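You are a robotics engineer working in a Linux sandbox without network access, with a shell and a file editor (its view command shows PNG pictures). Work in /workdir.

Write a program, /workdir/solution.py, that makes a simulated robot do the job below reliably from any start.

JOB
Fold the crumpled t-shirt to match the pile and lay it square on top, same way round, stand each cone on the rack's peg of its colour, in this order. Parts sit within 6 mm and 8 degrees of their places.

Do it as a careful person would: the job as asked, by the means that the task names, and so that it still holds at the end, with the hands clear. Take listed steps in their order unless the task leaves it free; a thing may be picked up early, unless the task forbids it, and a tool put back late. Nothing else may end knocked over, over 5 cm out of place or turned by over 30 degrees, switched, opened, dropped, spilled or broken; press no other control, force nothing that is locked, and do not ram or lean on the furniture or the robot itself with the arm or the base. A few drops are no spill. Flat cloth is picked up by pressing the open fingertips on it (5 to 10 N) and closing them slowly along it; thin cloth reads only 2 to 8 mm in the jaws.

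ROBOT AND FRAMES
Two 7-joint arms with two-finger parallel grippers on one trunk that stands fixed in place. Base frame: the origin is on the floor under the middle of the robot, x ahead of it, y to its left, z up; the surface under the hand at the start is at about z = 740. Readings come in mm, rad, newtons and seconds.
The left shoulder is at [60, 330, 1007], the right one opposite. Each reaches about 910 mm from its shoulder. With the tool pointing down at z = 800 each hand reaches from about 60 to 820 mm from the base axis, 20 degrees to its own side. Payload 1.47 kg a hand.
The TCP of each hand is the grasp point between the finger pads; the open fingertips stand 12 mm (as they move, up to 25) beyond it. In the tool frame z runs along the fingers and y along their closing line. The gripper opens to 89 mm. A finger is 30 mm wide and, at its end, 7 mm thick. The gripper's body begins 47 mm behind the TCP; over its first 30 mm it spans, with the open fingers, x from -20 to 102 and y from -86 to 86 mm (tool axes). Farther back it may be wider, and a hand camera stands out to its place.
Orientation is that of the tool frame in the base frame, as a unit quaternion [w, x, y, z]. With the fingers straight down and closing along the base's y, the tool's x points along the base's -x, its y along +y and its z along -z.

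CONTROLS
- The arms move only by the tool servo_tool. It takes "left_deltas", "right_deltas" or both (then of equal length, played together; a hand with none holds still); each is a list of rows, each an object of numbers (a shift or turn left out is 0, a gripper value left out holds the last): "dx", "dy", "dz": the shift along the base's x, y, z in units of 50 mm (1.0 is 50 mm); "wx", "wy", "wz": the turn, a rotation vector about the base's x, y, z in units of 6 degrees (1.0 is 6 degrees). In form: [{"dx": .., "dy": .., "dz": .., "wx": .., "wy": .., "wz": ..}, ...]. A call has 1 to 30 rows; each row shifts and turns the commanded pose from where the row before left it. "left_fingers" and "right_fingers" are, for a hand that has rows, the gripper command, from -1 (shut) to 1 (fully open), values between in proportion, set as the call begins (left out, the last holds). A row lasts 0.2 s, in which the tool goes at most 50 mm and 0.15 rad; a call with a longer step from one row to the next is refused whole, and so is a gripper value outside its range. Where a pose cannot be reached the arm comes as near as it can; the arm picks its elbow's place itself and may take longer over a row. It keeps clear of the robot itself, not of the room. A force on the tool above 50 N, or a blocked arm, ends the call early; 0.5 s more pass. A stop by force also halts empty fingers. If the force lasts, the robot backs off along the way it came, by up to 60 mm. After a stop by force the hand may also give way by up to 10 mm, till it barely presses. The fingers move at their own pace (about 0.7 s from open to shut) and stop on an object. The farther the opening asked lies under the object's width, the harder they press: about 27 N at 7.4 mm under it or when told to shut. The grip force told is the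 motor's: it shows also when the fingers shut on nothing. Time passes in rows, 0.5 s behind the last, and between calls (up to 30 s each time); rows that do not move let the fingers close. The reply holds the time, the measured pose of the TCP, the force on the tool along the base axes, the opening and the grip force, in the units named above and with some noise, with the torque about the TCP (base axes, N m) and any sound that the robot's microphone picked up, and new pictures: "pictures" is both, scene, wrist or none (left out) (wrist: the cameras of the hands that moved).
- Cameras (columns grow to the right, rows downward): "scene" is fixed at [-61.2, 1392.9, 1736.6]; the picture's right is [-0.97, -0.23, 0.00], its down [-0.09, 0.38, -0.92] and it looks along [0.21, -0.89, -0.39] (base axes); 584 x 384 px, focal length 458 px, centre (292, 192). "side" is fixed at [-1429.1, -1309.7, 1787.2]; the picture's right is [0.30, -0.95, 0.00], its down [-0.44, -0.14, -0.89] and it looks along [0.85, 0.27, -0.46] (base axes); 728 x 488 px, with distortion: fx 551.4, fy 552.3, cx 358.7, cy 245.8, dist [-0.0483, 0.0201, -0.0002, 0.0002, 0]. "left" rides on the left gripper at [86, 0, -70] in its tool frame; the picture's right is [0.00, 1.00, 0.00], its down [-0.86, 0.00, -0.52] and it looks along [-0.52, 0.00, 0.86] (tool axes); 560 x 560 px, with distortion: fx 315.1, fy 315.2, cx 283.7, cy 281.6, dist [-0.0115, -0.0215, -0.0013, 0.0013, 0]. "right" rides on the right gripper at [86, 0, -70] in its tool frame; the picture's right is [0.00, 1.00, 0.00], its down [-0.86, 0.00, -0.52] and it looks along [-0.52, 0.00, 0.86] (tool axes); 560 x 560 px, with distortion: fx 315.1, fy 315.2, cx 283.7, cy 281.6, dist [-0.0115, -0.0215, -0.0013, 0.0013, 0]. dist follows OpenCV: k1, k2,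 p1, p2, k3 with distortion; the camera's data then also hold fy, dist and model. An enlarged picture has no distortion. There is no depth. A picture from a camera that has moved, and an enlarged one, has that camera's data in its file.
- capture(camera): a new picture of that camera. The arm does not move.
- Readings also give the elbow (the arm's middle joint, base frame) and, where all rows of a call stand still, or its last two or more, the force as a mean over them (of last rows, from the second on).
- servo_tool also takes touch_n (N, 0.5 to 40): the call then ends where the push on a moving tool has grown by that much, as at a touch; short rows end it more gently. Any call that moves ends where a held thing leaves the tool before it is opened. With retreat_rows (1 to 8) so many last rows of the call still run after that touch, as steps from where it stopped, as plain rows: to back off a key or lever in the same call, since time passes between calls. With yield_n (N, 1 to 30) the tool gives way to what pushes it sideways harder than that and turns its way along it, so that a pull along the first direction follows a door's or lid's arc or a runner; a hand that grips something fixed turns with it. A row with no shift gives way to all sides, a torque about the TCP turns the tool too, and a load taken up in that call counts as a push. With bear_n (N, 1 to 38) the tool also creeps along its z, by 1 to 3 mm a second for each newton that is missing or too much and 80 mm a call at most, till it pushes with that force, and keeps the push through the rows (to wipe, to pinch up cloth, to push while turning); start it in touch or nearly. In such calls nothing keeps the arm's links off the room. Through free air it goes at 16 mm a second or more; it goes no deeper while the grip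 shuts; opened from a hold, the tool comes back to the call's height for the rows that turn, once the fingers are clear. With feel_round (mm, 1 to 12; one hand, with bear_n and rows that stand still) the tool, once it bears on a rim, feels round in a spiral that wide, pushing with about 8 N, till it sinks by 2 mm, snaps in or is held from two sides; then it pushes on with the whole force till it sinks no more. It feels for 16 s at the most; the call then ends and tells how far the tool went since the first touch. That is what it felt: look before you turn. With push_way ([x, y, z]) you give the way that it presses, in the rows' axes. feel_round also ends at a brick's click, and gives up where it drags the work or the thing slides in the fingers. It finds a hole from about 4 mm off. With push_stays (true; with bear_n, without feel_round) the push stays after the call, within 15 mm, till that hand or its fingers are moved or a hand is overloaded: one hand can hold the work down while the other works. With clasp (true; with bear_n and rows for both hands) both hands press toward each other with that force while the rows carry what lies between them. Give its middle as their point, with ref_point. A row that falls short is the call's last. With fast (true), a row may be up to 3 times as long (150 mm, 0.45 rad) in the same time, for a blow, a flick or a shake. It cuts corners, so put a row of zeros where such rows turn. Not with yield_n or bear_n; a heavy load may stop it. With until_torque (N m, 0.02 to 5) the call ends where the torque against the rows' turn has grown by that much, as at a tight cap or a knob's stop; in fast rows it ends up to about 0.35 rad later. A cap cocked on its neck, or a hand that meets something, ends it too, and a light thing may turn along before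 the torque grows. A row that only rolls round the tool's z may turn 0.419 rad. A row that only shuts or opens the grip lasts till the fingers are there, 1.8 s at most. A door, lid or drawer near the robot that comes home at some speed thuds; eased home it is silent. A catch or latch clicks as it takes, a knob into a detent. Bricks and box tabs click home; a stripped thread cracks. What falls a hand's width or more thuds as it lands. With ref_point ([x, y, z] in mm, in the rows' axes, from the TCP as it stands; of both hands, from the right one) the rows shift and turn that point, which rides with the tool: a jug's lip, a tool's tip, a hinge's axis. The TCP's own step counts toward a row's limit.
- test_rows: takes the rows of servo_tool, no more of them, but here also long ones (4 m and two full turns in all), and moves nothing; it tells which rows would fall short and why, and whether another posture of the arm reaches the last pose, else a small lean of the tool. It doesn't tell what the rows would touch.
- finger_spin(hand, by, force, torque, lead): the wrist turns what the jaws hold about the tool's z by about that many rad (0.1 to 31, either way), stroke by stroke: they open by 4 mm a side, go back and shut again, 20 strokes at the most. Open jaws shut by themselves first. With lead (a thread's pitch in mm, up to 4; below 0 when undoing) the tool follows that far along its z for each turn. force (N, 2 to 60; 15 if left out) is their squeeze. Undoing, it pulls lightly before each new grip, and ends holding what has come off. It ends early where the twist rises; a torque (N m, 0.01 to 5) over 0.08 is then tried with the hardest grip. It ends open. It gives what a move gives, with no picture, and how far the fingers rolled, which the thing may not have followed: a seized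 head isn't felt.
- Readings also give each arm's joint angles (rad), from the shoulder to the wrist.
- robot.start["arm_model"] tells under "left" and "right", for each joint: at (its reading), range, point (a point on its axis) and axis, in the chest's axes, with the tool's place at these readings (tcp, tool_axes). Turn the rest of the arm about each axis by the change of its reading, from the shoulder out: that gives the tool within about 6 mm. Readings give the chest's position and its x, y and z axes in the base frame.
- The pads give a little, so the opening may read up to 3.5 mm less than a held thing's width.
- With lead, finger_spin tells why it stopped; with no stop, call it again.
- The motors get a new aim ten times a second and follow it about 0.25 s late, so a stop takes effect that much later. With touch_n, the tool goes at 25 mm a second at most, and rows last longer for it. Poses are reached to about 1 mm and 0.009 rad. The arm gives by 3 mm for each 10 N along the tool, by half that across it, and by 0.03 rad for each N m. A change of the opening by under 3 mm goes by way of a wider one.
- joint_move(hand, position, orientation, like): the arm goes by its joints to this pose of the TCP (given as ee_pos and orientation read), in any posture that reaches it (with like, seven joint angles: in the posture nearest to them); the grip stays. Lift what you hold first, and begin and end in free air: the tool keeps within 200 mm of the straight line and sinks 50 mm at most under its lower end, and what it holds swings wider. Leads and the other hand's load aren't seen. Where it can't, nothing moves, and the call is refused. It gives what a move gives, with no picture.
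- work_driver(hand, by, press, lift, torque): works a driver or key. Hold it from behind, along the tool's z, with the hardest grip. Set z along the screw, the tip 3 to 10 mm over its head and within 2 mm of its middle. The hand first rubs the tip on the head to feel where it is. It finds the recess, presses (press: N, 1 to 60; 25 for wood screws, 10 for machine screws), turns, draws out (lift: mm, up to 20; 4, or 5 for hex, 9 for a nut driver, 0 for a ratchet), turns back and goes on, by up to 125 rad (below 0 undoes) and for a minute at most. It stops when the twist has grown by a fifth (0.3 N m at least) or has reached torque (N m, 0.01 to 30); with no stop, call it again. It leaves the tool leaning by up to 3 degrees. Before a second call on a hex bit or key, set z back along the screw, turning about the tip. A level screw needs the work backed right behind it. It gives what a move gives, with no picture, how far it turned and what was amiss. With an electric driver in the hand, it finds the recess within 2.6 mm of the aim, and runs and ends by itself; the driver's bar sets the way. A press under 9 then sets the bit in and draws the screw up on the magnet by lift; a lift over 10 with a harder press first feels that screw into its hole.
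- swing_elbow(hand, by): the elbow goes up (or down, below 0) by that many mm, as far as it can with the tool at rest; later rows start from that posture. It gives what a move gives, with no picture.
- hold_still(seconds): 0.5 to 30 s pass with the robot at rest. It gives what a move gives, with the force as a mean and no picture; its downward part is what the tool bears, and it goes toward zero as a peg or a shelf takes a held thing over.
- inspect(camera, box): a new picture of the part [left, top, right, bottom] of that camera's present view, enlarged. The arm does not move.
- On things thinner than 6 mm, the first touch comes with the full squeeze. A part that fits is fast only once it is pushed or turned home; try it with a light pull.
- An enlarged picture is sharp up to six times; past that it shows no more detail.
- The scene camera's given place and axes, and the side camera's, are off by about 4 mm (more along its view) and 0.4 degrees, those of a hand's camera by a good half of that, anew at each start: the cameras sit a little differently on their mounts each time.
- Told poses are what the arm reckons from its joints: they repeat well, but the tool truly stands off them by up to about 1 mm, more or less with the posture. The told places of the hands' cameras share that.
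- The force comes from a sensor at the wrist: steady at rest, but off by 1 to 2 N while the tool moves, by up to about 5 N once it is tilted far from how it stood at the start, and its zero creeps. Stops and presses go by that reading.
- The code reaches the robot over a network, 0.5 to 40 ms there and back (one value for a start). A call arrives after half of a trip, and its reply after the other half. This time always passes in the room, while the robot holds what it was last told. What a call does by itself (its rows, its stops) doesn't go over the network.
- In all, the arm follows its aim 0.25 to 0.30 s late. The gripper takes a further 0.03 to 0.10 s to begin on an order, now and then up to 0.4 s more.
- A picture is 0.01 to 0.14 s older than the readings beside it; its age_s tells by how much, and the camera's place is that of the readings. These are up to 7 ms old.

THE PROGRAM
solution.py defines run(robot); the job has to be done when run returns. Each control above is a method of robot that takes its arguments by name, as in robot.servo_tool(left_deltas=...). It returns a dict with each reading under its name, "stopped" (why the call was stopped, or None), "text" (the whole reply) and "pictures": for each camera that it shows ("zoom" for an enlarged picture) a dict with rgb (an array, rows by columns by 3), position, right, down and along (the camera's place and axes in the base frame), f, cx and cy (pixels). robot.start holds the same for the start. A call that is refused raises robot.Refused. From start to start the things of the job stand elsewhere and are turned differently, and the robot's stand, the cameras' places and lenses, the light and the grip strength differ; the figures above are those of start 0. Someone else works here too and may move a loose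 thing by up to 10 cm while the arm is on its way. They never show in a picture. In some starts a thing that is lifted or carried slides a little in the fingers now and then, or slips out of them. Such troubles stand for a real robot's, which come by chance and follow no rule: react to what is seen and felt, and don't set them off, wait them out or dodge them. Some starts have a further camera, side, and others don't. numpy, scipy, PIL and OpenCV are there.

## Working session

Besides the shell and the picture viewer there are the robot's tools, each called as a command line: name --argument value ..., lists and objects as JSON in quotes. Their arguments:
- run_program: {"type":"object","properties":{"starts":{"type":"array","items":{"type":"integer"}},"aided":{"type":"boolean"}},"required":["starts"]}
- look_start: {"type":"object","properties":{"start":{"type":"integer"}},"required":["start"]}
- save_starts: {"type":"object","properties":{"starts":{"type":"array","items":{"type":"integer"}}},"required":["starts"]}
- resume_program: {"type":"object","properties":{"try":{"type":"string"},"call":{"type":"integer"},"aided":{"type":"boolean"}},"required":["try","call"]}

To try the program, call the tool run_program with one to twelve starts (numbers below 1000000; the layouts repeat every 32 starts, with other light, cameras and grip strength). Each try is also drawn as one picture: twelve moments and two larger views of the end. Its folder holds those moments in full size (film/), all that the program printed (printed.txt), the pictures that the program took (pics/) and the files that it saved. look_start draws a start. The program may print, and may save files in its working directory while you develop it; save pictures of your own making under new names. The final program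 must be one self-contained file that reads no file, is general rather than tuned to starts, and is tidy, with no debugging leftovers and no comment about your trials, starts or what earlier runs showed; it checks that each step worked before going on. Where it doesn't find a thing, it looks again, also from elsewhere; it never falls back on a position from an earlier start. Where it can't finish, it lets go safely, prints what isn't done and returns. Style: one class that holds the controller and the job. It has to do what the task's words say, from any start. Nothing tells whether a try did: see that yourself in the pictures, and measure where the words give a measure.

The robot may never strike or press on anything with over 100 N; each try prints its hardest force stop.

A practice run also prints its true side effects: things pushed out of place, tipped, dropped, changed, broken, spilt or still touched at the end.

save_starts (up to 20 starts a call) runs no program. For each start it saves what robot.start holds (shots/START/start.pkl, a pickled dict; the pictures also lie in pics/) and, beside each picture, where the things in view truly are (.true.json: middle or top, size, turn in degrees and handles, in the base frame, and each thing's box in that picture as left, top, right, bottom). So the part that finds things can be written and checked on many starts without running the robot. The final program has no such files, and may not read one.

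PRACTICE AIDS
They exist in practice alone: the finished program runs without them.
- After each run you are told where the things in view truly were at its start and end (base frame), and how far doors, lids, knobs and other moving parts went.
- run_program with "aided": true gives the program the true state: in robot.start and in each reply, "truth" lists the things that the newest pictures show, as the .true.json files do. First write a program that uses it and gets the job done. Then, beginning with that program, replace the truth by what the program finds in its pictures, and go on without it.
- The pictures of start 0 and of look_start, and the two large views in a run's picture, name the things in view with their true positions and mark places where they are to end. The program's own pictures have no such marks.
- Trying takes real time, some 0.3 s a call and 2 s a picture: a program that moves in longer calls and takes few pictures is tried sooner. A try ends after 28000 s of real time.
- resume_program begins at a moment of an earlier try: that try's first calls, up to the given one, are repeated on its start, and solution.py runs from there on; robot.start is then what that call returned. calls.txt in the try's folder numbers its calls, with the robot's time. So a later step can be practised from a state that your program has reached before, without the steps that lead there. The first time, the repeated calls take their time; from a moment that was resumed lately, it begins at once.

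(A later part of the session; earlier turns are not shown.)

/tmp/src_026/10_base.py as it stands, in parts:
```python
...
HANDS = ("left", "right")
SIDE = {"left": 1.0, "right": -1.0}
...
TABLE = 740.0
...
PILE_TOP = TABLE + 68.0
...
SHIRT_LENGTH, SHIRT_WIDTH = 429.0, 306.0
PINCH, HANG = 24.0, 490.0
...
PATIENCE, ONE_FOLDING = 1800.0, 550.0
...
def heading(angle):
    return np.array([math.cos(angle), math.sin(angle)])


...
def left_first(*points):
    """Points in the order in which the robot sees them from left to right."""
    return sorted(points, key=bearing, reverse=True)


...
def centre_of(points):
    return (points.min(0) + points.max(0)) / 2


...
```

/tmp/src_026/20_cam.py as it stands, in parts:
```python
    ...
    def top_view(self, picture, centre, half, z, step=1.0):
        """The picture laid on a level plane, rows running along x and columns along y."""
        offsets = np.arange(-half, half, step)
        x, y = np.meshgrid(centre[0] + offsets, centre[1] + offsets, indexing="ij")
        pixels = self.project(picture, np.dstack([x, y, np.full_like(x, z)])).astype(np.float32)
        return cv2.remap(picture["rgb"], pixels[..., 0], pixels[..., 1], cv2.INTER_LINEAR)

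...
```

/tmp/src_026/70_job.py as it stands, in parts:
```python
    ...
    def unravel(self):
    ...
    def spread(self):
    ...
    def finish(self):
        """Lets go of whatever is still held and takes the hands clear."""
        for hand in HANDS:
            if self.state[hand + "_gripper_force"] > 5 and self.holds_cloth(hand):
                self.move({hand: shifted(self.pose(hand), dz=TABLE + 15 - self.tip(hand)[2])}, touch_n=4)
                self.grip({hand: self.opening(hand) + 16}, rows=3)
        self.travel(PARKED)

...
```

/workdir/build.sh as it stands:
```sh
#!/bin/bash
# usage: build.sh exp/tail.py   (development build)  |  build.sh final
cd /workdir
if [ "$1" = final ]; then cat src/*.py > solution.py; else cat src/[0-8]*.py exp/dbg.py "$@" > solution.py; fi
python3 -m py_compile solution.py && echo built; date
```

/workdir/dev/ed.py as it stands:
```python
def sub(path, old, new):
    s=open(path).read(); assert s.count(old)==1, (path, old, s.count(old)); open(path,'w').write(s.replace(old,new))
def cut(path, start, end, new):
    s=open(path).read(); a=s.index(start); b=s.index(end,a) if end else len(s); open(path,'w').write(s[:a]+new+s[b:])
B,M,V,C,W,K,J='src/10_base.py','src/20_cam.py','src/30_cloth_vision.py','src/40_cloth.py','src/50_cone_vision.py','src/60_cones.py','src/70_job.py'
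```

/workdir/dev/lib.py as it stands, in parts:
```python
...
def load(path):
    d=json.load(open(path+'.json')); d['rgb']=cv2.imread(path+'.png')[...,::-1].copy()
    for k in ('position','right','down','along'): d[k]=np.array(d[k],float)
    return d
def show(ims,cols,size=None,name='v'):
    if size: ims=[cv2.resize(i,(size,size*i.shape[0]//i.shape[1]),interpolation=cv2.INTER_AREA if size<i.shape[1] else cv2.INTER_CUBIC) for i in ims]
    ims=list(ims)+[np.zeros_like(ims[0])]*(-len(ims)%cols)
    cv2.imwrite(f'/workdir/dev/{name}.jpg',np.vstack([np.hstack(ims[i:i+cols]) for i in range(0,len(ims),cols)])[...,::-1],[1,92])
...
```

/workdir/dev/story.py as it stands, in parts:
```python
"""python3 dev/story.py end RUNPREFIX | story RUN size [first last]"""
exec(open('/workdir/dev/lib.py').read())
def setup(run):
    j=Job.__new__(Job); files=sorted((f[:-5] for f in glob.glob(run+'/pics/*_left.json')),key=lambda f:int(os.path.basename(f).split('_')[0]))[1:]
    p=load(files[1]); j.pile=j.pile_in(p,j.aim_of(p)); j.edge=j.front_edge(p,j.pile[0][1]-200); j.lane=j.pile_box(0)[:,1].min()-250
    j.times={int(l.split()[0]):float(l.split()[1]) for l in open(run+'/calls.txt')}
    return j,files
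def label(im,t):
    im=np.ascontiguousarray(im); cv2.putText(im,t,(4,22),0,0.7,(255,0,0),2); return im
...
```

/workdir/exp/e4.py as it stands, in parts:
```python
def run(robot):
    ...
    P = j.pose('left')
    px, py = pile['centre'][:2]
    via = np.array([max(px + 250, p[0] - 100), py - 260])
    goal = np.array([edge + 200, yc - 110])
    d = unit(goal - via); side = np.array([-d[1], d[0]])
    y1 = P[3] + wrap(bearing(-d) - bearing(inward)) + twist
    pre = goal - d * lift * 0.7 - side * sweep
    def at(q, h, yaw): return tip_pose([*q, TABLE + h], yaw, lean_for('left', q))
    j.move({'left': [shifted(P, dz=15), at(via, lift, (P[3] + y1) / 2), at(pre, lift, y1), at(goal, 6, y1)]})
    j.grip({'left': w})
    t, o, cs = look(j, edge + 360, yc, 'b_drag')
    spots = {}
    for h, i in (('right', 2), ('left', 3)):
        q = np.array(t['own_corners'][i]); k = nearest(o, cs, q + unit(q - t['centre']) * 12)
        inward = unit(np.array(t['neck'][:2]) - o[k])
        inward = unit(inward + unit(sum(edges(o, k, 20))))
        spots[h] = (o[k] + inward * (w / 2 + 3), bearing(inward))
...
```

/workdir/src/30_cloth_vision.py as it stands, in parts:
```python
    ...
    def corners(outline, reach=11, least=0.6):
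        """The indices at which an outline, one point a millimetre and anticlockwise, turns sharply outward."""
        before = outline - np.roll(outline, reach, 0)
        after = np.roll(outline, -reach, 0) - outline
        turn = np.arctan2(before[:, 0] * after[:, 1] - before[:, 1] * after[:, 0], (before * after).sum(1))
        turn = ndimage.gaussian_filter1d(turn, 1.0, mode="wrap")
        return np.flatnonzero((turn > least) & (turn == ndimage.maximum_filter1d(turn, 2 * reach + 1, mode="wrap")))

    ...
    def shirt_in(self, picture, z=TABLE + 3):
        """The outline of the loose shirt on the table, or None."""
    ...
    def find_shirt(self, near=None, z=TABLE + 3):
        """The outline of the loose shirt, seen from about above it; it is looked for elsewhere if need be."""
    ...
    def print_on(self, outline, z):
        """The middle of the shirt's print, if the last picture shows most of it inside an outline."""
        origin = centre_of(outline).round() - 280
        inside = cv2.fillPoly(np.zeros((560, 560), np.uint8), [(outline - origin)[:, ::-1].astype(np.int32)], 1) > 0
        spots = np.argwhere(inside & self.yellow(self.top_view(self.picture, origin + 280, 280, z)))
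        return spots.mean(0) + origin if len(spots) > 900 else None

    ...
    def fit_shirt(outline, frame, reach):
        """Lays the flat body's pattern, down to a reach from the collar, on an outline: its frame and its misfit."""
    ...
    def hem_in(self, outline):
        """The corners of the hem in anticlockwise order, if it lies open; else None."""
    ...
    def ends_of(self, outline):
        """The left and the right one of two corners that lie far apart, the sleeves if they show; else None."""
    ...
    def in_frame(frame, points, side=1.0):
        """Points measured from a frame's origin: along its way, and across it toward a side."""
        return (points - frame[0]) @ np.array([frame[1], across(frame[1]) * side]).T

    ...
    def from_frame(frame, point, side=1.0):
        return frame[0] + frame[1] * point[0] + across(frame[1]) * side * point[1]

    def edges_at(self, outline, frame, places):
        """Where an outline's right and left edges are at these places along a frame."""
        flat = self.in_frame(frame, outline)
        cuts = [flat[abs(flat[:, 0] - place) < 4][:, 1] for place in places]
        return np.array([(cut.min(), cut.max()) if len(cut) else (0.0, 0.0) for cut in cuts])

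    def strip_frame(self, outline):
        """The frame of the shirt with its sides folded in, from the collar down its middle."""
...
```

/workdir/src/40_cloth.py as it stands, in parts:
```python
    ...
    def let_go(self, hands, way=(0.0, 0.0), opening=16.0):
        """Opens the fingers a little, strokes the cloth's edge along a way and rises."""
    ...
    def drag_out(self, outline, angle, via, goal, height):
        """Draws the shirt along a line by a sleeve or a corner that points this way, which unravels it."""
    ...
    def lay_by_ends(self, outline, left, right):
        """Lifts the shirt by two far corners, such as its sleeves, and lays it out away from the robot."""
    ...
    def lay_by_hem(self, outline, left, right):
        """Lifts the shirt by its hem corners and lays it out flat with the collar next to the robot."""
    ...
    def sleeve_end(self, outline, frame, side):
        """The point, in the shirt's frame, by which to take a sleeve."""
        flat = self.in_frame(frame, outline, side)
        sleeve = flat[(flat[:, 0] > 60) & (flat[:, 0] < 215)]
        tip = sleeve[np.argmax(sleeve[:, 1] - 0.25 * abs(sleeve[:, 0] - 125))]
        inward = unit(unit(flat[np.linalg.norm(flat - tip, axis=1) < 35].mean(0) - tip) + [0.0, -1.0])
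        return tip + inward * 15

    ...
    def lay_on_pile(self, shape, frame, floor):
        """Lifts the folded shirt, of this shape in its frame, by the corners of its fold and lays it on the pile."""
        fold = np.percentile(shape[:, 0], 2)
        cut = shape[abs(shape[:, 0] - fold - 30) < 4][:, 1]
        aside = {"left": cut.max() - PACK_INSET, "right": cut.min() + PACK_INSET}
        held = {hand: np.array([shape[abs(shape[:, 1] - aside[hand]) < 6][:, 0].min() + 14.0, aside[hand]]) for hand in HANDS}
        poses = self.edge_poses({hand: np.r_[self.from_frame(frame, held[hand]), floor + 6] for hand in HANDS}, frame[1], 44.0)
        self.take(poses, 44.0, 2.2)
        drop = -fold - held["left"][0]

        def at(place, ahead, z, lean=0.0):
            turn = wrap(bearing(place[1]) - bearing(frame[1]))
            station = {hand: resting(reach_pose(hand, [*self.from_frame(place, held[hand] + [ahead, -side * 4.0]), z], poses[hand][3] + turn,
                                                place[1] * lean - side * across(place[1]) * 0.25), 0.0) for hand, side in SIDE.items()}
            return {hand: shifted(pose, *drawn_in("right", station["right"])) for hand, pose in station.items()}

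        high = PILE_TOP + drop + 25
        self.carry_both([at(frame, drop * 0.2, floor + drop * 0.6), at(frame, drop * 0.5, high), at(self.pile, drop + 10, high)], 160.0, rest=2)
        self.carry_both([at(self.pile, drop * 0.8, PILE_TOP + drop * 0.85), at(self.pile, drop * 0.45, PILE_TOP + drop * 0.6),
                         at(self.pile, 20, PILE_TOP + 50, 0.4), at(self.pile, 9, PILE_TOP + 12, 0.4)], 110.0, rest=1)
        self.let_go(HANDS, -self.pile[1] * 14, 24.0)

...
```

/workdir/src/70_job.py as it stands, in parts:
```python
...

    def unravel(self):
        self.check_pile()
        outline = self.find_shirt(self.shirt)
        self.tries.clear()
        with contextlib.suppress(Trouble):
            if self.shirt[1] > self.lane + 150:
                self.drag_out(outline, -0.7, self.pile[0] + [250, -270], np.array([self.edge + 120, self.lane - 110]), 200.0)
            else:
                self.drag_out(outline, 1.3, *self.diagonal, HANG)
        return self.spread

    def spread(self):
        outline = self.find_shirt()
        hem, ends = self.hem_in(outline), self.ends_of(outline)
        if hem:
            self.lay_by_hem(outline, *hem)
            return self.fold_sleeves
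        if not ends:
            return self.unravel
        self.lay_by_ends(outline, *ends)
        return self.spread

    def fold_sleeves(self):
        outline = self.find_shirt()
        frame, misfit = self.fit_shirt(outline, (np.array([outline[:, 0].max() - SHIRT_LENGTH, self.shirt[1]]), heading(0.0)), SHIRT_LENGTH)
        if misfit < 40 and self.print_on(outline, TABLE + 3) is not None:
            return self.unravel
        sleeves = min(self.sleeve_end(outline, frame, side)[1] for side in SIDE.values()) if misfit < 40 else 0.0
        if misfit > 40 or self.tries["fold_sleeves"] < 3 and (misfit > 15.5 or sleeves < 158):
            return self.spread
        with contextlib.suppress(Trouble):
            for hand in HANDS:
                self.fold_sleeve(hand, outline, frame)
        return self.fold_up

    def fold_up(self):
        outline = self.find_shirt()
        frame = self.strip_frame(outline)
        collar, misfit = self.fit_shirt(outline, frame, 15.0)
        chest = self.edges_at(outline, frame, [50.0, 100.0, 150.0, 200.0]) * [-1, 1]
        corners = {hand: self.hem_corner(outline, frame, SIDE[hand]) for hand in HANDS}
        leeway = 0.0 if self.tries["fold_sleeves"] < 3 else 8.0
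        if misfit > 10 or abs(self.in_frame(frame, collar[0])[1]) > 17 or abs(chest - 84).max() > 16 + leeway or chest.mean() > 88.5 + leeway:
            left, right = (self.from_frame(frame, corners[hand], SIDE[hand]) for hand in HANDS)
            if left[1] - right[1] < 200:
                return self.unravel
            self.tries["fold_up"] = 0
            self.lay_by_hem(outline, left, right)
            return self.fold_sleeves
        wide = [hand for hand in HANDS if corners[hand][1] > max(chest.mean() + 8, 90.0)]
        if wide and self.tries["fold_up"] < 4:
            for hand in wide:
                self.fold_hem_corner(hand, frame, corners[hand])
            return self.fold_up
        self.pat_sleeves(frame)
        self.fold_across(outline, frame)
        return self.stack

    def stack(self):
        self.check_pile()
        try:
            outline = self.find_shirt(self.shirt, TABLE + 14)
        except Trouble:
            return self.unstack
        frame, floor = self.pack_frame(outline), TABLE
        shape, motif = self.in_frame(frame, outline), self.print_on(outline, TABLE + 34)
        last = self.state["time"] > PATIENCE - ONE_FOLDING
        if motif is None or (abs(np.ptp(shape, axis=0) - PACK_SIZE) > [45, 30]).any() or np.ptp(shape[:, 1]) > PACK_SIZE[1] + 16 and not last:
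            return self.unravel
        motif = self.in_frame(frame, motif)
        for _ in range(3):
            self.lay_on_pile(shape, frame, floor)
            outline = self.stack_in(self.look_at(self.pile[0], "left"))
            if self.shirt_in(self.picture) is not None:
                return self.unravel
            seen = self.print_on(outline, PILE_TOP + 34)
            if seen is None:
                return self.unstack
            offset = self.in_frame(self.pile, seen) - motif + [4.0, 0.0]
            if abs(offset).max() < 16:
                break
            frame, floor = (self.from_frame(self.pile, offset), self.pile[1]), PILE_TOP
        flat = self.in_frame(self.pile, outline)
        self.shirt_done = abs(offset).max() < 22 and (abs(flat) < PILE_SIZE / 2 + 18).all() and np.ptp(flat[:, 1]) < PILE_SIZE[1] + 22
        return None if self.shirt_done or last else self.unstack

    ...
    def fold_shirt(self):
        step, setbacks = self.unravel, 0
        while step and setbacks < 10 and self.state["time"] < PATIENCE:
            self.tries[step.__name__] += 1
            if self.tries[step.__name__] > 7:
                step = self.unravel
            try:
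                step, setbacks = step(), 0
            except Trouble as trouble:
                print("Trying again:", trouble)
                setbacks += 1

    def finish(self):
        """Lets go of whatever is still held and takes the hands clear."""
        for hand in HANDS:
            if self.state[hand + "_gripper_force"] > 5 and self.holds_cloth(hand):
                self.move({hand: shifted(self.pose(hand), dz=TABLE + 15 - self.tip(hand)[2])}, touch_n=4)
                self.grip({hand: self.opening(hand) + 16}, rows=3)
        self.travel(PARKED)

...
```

View /workdir/dev/v.jpg

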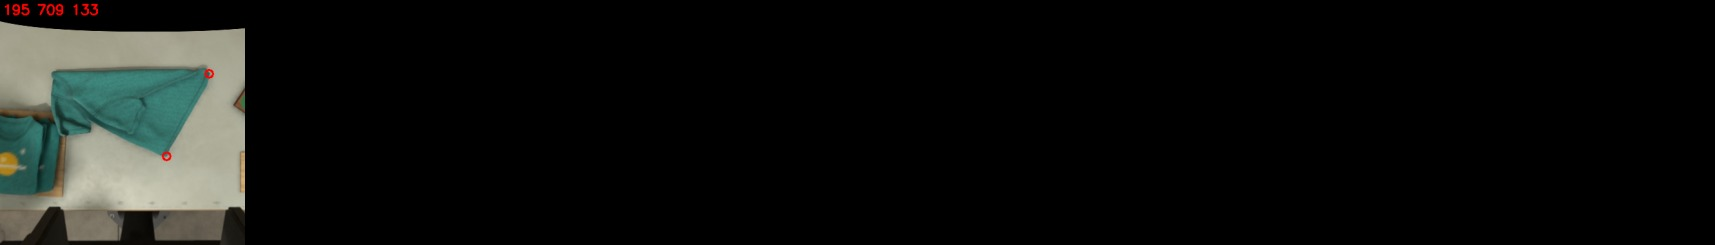

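View /workdir/dev/v2.jpg

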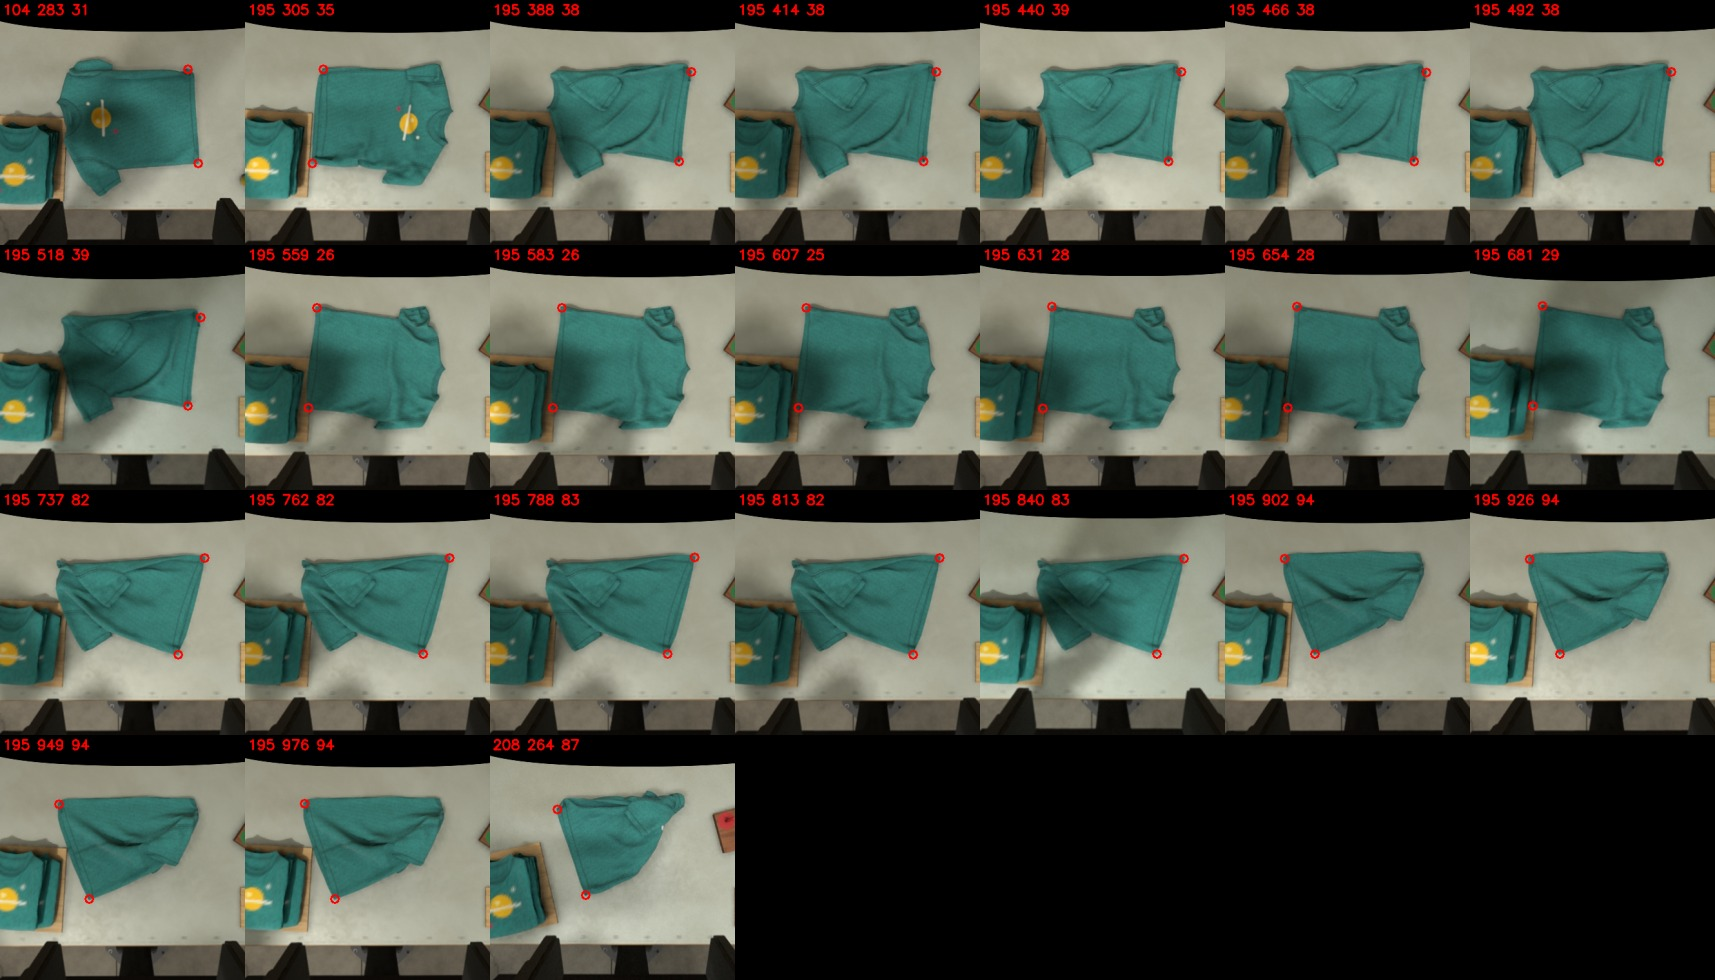

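```bash
cd /workdir; python3 - <<'EOF'
exec(open('dev/ed.py').read())
sub(J,'''    def unravel(self):''','''    def unravel(self, angle=1.3):''')
sub(J,'''self.drag_out(outline, 1.3, *self.diagonal, HANG)''','''self.drag_out(outline, angle, *self.diagonal, HANG)''')
cut(J,'''    def spread(self):''','''        with contextlib.suppress(Trouble):
            for hand in HANDS:
                self.fold_sleeve''','''    def spread(self):
        outline = self.find_shirt()
        hem, ends = self.hem_in(outline), self.ends_of(outline)
        if hem and abs(hem[0][1] - hem[1][1]) > 100:
            self.lay_by_hem(outline, *sorted(hem, key=lambda corner: -corner[1]))
            return self.fold_sleeves
        if hem:
            # A hem that runs away from the robot is turned by laying the shirt along the diagonal that leaves it face down.
            face_up = self.print_on(outline, TABLE + 3) is not None
            corner = hem[int(face_up == (hem[0][1] < self.shirt[1]))]
            ends = left_first(corner, max(outline[self.corners(outline)], key=lambda end: np.linalg.norm(end - corner)))
        if not ends or self.tries["spread"] > 7:
            return self.unravel
        self.lay_by_ends(outline, *ends)
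        return self.spread

    def fold_sleeves(self):
        outline, tries = self.find_shirt(), self.tries["fold_sleeves"]
        frame, misfit = self.fit_shirt(outline, (np.array([outline[:, 0].max() - SHIRT_LENGTH, self.shirt[1]]), heading(0.0)), SHIRT_LENGTH)
        if misfit > 40:
            return self.spread if tries < 3 else self.unravel(3.5)
        if tries > 6 or self.print_on(outline, TABLE + 3) is not None:
            return self.unravel
        if misfit > 11 + 4.5 * tries or tries < 3 and min(self.sleeve_end(outline, frame, side)[1] for side in SIDE.values()) < 158:
            return self.spread
''')
sub(J,'''        if misfit > 10 or abs(self.in_frame(frame, collar[0])[1]) > 17 or abs''','''        off_middle = self.in_frame(frame, collar[0])[1] - (chest[0, 1] - chest[0, 0]) / 2
        if misfit > 10 or abs(off_middle) > 21 or abs''')
sub(J,'PILE_SIZE / 2 + 18','PILE_SIZE / 2 + 20')
cut(J,'''        while step and setbacks < 10''','''    def finish(''','''        while step and setbacks < 7 and self.state["time"] < PATIENCE:
            self.tries[step.__name__] += 1
            try:
                step, setbacks = step(), 0
            except Trouble as trouble:
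                print("Trying again:", trouble)
                setbacks += 1
                if setbacks > 2 and step != self.unstack:
                    step = self.unravel

''')
sub(C,'''        drop = -fold - held["left"][0]
''','''        drop = -fold - held["left"][0]
        goal = self.from_frame(self.pile, (0.0, 3.5)), self.pile[1]
''')
s=open(C).read(); a=s.index('        high = PILE_TOP + drop + 25'); b=s.index('        self.let_go(HANDS, -self.pile[1] * 14'); open(C,'w').write(s[:a]+s[a:b].replace('at(self.pile,','at(goal,')+s[b:])
EOF
cat > /tmp/t19.py <<'EOF'
__name__='x'
exec(open('dev/story.py').read())
np.set_printoptions(precision=0,suppress=True,linewidth=200)
def pic(s,n): return load(glob.glob('runs/026_start%d/pics/%03d_*t.json'%(s,n))[0][:-5])
JS={}
def job(s):
    if s not in JS: JS[s]=setup('runs/026_start%d'%s)[0]
    return JS[s]
ims=[]
for s,n,res in ((193,229,'rej'),(193,619,'rej'),(193,659,''),(193,685,''),(213,170,'rej'),(213,267,''),(223,159,'rej'),(223,206,''),(195,136,''),(195,196,''),(208,158,''),(208,194,''),(199,184,''),(212,226,''),(218,106,''),(220,160,''),(215,129,''),(217,160,''),(198,123,'')):
    j=job(s); o=j.shirt_in(pic(s,n)); f=j.strip_frame(o); collar,mis=j.fit_shirt(o,f,15.0); chest=j.edges_at(o,f,[50.,100,150,200])*[-1,1]
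    off=j.in_frame(f,collar[0])[1]; print(s,n,res,'mis %.0f'%mis,'collar %.0f -> %.0f'%(off,off-(chest[0,1]-chest[0,0])/2),chest.T.ravel())
    if res: ims.append(label(j.top_view(pic(s,n),j.from_frame(f,(215,0)).round(),260,743,1.3)[::-1,::-1],'%d %d'%(s,n)))
for s,n in ((195,305),(195,388),(195,559),(195,737),(195,902),(208,264)):
    j=job(s); j.picture=pic(s,n); o=j.shirt_in(j.picture); j.shirt=centre_of(o); hem=j.hem_in(o)
    face_up = j.print_on(o, TABLE + 3) is not None
    corner = hem[int(face_up == (hem[0][1] < j.shirt[1]))]
    ends = left_first(corner, max(o[j.corners(o)], key=lambda end: np.linalg.norm(end - corner)))
    c=j.shirt.round(); im=j.top_view(j.picture,c,300,743,1.5).copy()
    for q,col in zip(ends,((255,0,0),(0,0,255))): cv2.circle(im,tuple(((q-c+300)/1.5)[::-1].astype(int).tolist()),6,col,2)
    ims.append(label(im[::-1,::-1],'%d %d %d'%(s,n,np.linalg.norm(ends[0]-ends[1]))))
show(ims,5,340)
EOF
python3 /tmp/t19.py
```

```text
193 229 rej mis 5 collar -19 -> -13 [92. 89. 81. 72. 80. 81. 80. 83.]
193 619 rej mis 5 collar -18 -> -16 [85. 81. 75. 71. 80. 80. 77. 76.]
193 659  mis 10 collar 4 -> 8 [85. 80. 75. 72. 76. 80. 81. 80.]
193 685  mis 9 collar 4 -> 7 [81. 80. 78. 79. 77. 80. 80. 79.]
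213 170 rej mis 10 collar -20 -> -19 [83. 85. 82. 73. 81. 84. 82. 83.]
213 267  mis 4 collar 3 -> 5 [86. 86. 82. 69. 81. 81. 82. 83.]
223 159 rej mis 4 collar -17 -> -12 [90. 81. 74. 69. 79. 81. 79. 81.]
223 206  mis 4 collar -7 -> -5 [82. 80. 77. 73. 80. 80. 77. 78.]
195 136  mis 3 collar 4 -> 2 [79. 81. 77. 74. 83. 81. 76. 75.]
195 196  mis 4 collar 2 -> 2 [79. 83. 81. 76. 78. 80. 80. 81.]
208 158  mis 3 collar 3 -> 2 [79. 80. 76. 72. 82. 80. 77. 76.]
208 194  mis 3 collar 1 -> 0 [78. 81. 78. 79. 80. 80. 80. 79.]
199 184  mis 5 collar -15 -> -15 [83. 82. 79. 79. 84. 83. 81. 78.]
212 226  mis 4 collar 5 -> 2 [81. 79. 78. 77. 87. 85. 78. 73.]
218 106  mis 5 collar 5 -> 1 [79. 80. 79. 78. 87. 84. 78. 73.]
220 160  mis 6 collar 0 -> 5 [86. 79. 72. 72. 77. 79. 78. 79.]
215 129  mis 5 collar -5 -> -9 [82. 86. 82. 77. 90. 87. 79. 77.]
217 160  mis 8 collar -8 -> -11 [77. 80. 77. 73. 82. 79. 76. 78.]
198 123  mis 5 collar 1 -> 1 [76. 77. 72. 71. 76. 77. 74. 73.]
```

View /workdir/dev/v.jpg

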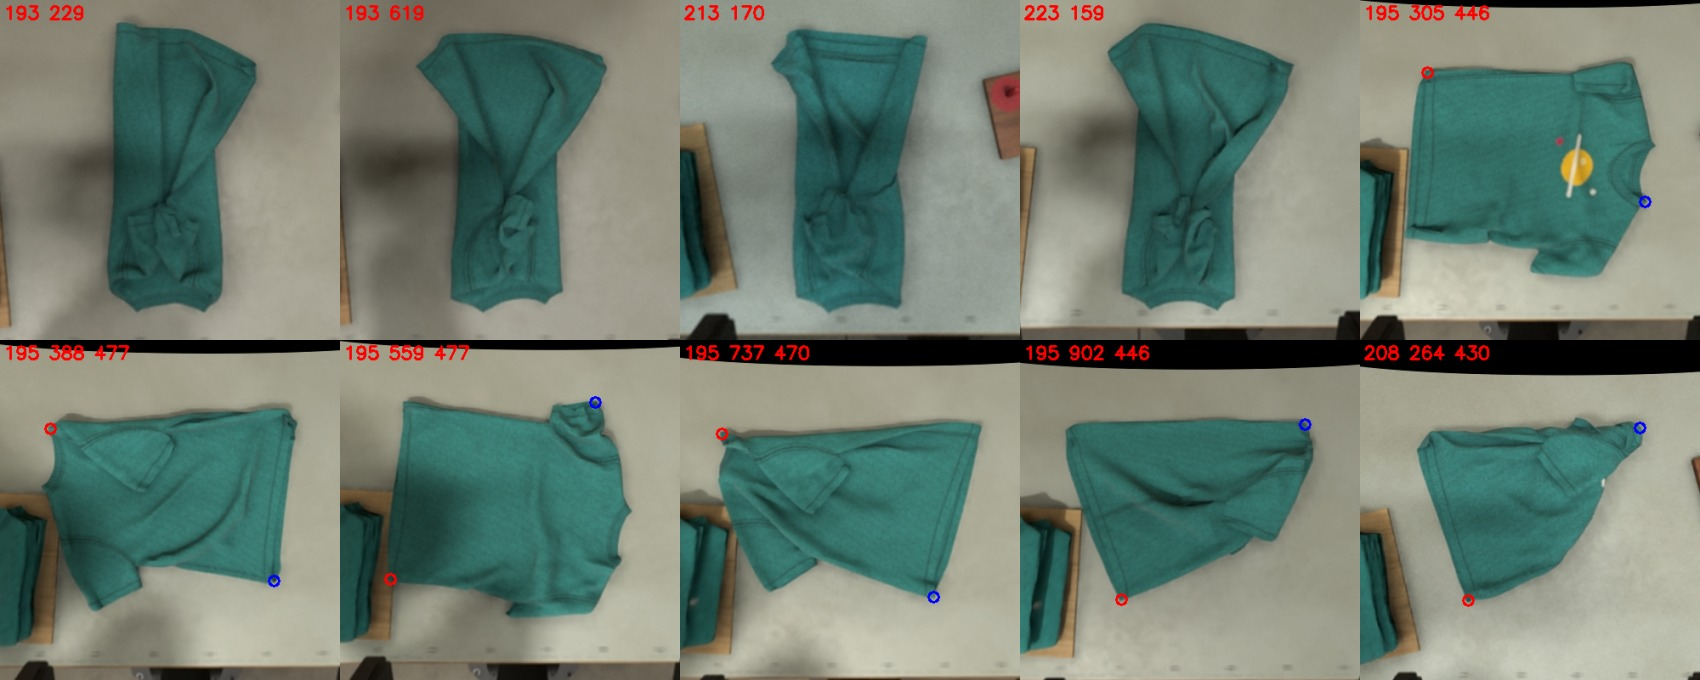

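```bash
cd /workdir; python3 - <<'EOF'
exec(open('dev/ed.py').read())
cut(J,'''        off_middle =''','''            left, right = (self.from_frame''','''        astray = max(abs(self.in_frame(frame, collar[0])[1] - (chest[0, 1] - chest[0, 0]) / 2), abs(chest - 84).max())
        if misfit > 10 or astray > 16 + leeway or chest.mean() > 88.5 + leeway:
''')
EOF
./build.sh final; cat dev/mock.py; cat /tmp/pre3.py; diff -r /tmp/src_026 src
```

```text
built
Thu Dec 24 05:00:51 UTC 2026
"""kinematic mock: python3 dev/mock.py RUN n1 n2 ... (captures of the hands return these recorded pictures in turn)"""
import sys,os,pickle,json,glob,math,numpy as np,cv2
from scipy.spatial.transform import Rotation as Rot
run=os.path.abspath(sys.argv[1]); seq=sys.argv[2:]
def load(name):
    path=f'{run}/pics/{name}'; d=json.load(open(path+'.json')); d['rgb']=cv2.imread(path+'.png')[...,::-1].copy()
    for k in ('position','right','down','along'): d[k]=np.array(d[k],float)
    return d
class Robot:
    class Refused(Exception): pass
    def __init__(s):
        n=int(run.split('start')[-1])%32
        s.start=pickle.load(open(f'/workdir/shots/{n}/start.pkl','rb'))
        s.start['truth']=sum([json.load(open(f))['things'] for f in glob.glob(f'/workdir/shots/{n}/pics/*.true.json')],[])
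        s.st={k:v for k,v in s.start.items()}; s.yaw={h:sd*(s.st[h+'_joint angles'][6]+math.pi)+math.atan2(s.st[h+'_ee_pos'][1]-sd*330,s.st[h+'_ee_pos'][0]-60) for h,sd in(('left',1),('right',-1))}; s.yaw={h:round(v/2/math.pi)*2*math.pi for h,v in s.yaw.items()}; s.t=0
    def reply(s,pics={}):
        r=dict(s.st); r.update(stopped=None,text='',pictures=pics,time=s.t); return r
    def servo_tool(s,pictures='none',fast=False,**a):
        for h,side in (('left',1),('right',-1)):
            rows=a.get(h+'_deltas')
            if not rows: continue
            assert len(rows)<=30
            p=np.array(s.st[h+'_ee_pos'],float); w,x,y,z=s.st[h+'_orientation']; R=Rot.from_quat([x,y,z,w])
            for r in rows:
                d=np.array([r.get(k,0) for k in('dx','dy','dz')])*50; v=np.radians(np.array([r.get(k,0) for k in('wx','wy','wz')])*6)
                assert np.linalg.norm(d)<=50.01*(3 if fast else 1) and np.linalg.norm(v)<=0.1501*(3 if fast else 1),r
                p+=d; R=Rot.from_rotvec(v)*R; s.yaw[h]+=v[2]
            s.t+=0.2*len(rows)
            x,y,z,w=R.as_quat(); s.st[h+'_ee_pos']=p.tolist(); s.st[h+'_orientation']=[w,x,y,z]
            az=math.atan2(p[1]-side*330,p[0]-60); s.st[h+'_joint angles']=[0,0,0,0,0,0,side*(s.yaw[h]-az)-math.pi]
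            if abs(s.st[h+'_joint angles'][6])>3.1: print('YAW LIMIT',h,p,s.yaw[h])
            if h+'_fingers' in a: s.st[h+'_gripper_width']=max(2.5,(a[h+'_fingers']+1)*44.5)
        pics={}
        if pictures=='wrist': pics={h:load('001_'+h) for h in('left','right')}
        return s.reply(pics)
    def capture(s,camera):
        if camera in('scene','side'): return s.reply({camera:load('000_scene')})
        n=seq.pop(0) if len(seq)>1 else seq[0]
        return s.reply({camera:load(n+'_left' if os.path.exists(f'{run}/pics/{n}_left.json') else n+'_right')})
    def joint_move(s,hand,position,orientation,like=None):
        s.st[hand+'_ee_pos']=position; s.st[hand+'_orientation']=orientation; return s.reply()
    def __getattr__(s,n): return lambda **a: s.reply()
os.makedirs('/tmp/mock',exist_ok=True); os.chdir('/tmp/mock')
g={}; exec(compile(open('/workdir/solution.py').read(),'/workdir/solution.py','exec'),g)
if os.environ.get('PRE'): exec(os.environ['PRE'],g)
g['run'](Robot())
def sv(self):
    self.pile=(np.array([457.,350]),np.array([1.,0])); self.edge=300.; self.shirt=np.array([753.,407]); self.rack=np.array([700,-400,0.]); self.plan_lanes()
Job.survey=sv; Job.clear_lane=lambda s:None; Job.rack_cones=lambda s:set()
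def watch(name):
    inner = getattr(Job, name)
    def step(self):
        print(name, 't%.0f' % self.state['time'], end='; ')
        return inner(self)
    step.__name__ = name
    setattr(Job, name, step)
for _n in ('unravel', 'spread', 'fold_sleeves', 'fold_up', 'stack', 'unstack'): watch(_n)
_pf=Job.pack_frame
def pf(self,o):
    f=_pf(self,o); print('pack',np.ptp(self.in_frame(f,o),axis=0).round(),self.pile,end='; '); return f
Job.pack_frame=pf
diff -r /tmp/src_026/30_cloth_vision.py src/30_cloth_vision.py
119a120,132
>     def tip_hidden(self, hand):
>         """How much more cloth hides of the shut hand's nearer fingertip than of its farther one."""
>         picture, axes = self.call("capture", camera=hand)["pictures"][hand], self.axes(hand)
>         green = cv2.GaussianBlur(picture["rgb"][..., 1].astype(np.float32), (0, 0), 1.0)
>         finger = np.array([[[15.0, self.opening(hand) / 2 + y, z] for y in range(2, 7)] for z in range(-20, 7)])
>         shades = []
>         for side in np.sign(axes[0, 1]) * np.array([-1.0, 1.0]):
>             pixels = self.project(picture, self.tip(hand) + finger * [1.0, side, 1.0] @ axes.T).astype(np.float32)
>             shades.append(cv2.remap(green, pixels[..., 0], pixels[..., 1], cv2.INTER_LINEAR).min(1))
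>         dark = 1.3 * np.median(np.array(shades)[:, :8]) + 2
>         nearer, farther = (np.flatnonzero(shade < dark).max(initial=0) for shade in shades)
>         return farther - nearer
> 
139c152
<         """The corners of the hem, if it lies open, for the left and the right hand; else None."""
---
>         """The corners of the hem in anticlockwise order, if it lies open; else None."""
141,143c154,157
<             edges = self.edges_at(outline, ((a + b) / 2, across(unit(b - a))), [50.0, 100.0, 200.0])
<             if abs(abs(edges[:2]) - SHIRT_WIDTH / 2).max() < 29 and np.ptp(edges[2]) > 200:
<                 return left_first(a, b)
---
>             edges = self.edges_at(outline, ((a + b) / 2, across(unit(b - a))), [50.0, 100.0, 200.0]) * [-1, 1]
>             narrow, wide = sorted(edges[:2].T, key=min)
>             if (narrow > [115, 85]).all() and wide.min() > SHIRT_WIDTH / 2 - 29 and edges[:2].max() < SHIRT_WIDTH / 2 + 29 and edges[2].sum() > 200:
>                 return a, b
diff -r /tmp/src_026/40_cloth.py src/40_cloth.py
25c25
<         by_pile = any(self.pile_gap(pose[:2]) < 50 for pose in poses.values())
---
>         wary = any(self.pile_gap(pose[:2]) < 50 or self.rack_gap(pose[:2]) < 45 for pose in poses.values())
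29c29
<             low = [shifted(pose, dz=PILE_TOP + 65 - pose[2])] if by_pile else [shifted(pose, dz=30), pose]
---
>             low = [shifted(pose, dz=PILE_TOP + 65 - pose[2])] if wary else [shifted(pose, dz=30), pose]
32c32
<         if by_pile:
---
>         if wary:
34c34
<         self.grip(fingers, rows=4 if by_pile else 2, bear_n=7)
---
>         self.grip(fingers, rows=4 if wary else 2, bear_n=7)
251a252,260
>     def unhook(self, hand, way):
>         """Draws a fingertip sideways out of cloth that has slipped over it, while the other hand holds the cloth back."""
>         outward, tip, pose = across(way) * SIDE[hand], self.tip(hand), self.pose(hand)
>         out, up = (reach_pose(hand, tip + [*(outward * aside + way * 6), z], pose[3], pose[4:], SHOULDER_PINCH)
>                    for aside, z in ((56, 32), (64, 170)))
>         self.grip({hand: SHOULDER_PINCH})
>         self.move({hand: out, OTHER[hand]: shifted(self.pose(OTHER[hand]), *outward * 10)}, 70.0)
>         self.move({hand: up}, 160.0)
> 
262c271,275
<         self.let_go(HANDS, frame[1] * 10, 30.0)
---
>         hidden = {hand: self.tip_hidden(hand) for hand in HANDS}
>         hands = sorted(HANDS, key=hidden.get)
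>         if hidden[hands[-1]] > 3:
>             self.unhook(hands.pop(), frame[1])
>         self.let_go(hands, frame[1] * 10, SHOULDER_PINCH)
273a287
>         goal = self.from_frame(self.pile, (0.0, 3.5)), self.pile[1]
282,284c296,298
<         self.carry_both([at(frame, drop * 0.2, floor + drop * 0.6), at(frame, drop * 0.5, high), at(self.pile, drop + 10, high)], 160.0, rest=2)
<         self.carry_both([at(self.pile, drop * 0.8, PILE_TOP + drop * 0.85), at(self.pile, drop * 0.45, PILE_TOP + drop * 0.6),
<                          at(self.pile, 20, PILE_TOP + 50, 0.4), at(self.pile, 9, PILE_TOP + 12, 0.4)], 110.0, rest=1)
---
>         self.carry_both([at(frame, drop * 0.2, floor + drop * 0.6), at(frame, drop * 0.5, high), at(goal, drop + 10, high)], 160.0, rest=2)
>         self.carry_both([at(goal, drop * 0.8, PILE_TOP + drop * 0.85), at(goal, drop * 0.45, PILE_TOP + drop * 0.6),
>                          at(goal, 20, PILE_TOP + 50, 0.4), at(goal, 9, PILE_TOP + 12, 0.4)], 110.0, rest=1)
diff -r /tmp/src_026/70_job.py src/70_job.py
46c46
<     def unravel(self):
---
>     def unravel(self, angle=1.3):
54c54
<                 self.drag_out(outline, 1.3, *self.diagonal, HANG)
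---
>                 self.drag_out(outline, angle, *self.diagonal, HANG)
60,61c60,61
<         if hem:
<             self.lay_by_hem(outline, *hem)
---
>         if hem and abs(hem[0][1] - hem[1][1]) > 100:
>             self.lay_by_hem(outline, *sorted(hem, key=lambda corner: -corner[1]))
63c63,68
<         if not ends:
---
>         if hem:
>             # A hem that runs away from the robot is turned by laying the shirt along the diagonal that leaves it face down.
>             face_up = self.print_on(outline, TABLE + 3) is not None
>             corner = hem[int(face_up == (hem[0][1] < self.shirt[1]))]
>             ends = left_first(corner, max(outline[self.corners(outline)], key=lambda end: np.linalg.norm(end - corner)))
>         if not ends or self.tries["spread"] > 7:
69c74
<         outline = self.find_shirt()
---
>         outline, tries = self.find_shirt(), self.tries["fold_sleeves"]
71c76,78
<         if misfit < 40 and self.print_on(outline, TABLE + 3) is not None:
---
>         if misfit > 40:
>             return self.spread if tries < 3 else self.unravel(3.5)
>         if tries > 6 or self.print_on(outline, TABLE + 3) is not None:
73,74c80
<         sleeves = min(self.sleeve_end(outline, frame, side)[1] for side in SIDE.values()) if misfit < 40 else 0.0
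<         if misfit > 40 or self.tries["fold_sleeves"] < 3 and (misfit > 15.5 or sleeves < 158):
---
>         if misfit > 11 + 4.5 * tries or tries < 3 and min(self.sleeve_end(outline, frame, side)[1] for side in SIDE.values()) < 158:
88c94,95
<         if misfit > 10 or abs(self.in_frame(frame, collar[0])[1]) > 17 or abs(chest - 84).max() > 16 + leeway or chest.mean() > 88.5 + leeway:
---
>         astray = max(abs(self.in_frame(frame, collar[0])[1] - (chest[0, 1] - chest[0, 0]) / 2), abs(chest - 84).max())
>         if misfit > 10 or astray > 16 + leeway or chest.mean() > 88.5 + leeway:
129c136
<         self.shirt_done = abs(offset).max() < 22 and (abs(flat) < PILE_SIZE / 2 + 18).all() and np.ptp(flat[:, 1]) < PILE_SIZE[1] + 22
---
>         self.shirt_done = abs(offset).max() < 22 and (abs(flat) < PILE_SIZE / 2 + 20).all() and np.ptp(flat[:, 1]) < PILE_SIZE[1] + 22
140c147
<         while step and setbacks < 10 and self.state["time"] < PATIENCE:
---
>         while step and setbacks < 7 and self.state["time"] < PATIENCE:
142,143d148
<             if self.tries[step.__name__] > 7:
<                 step = self.unravel
148a154,155
>                 if setbacks > 2 and step != self.unstack:
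>                     step = self.unravel
```

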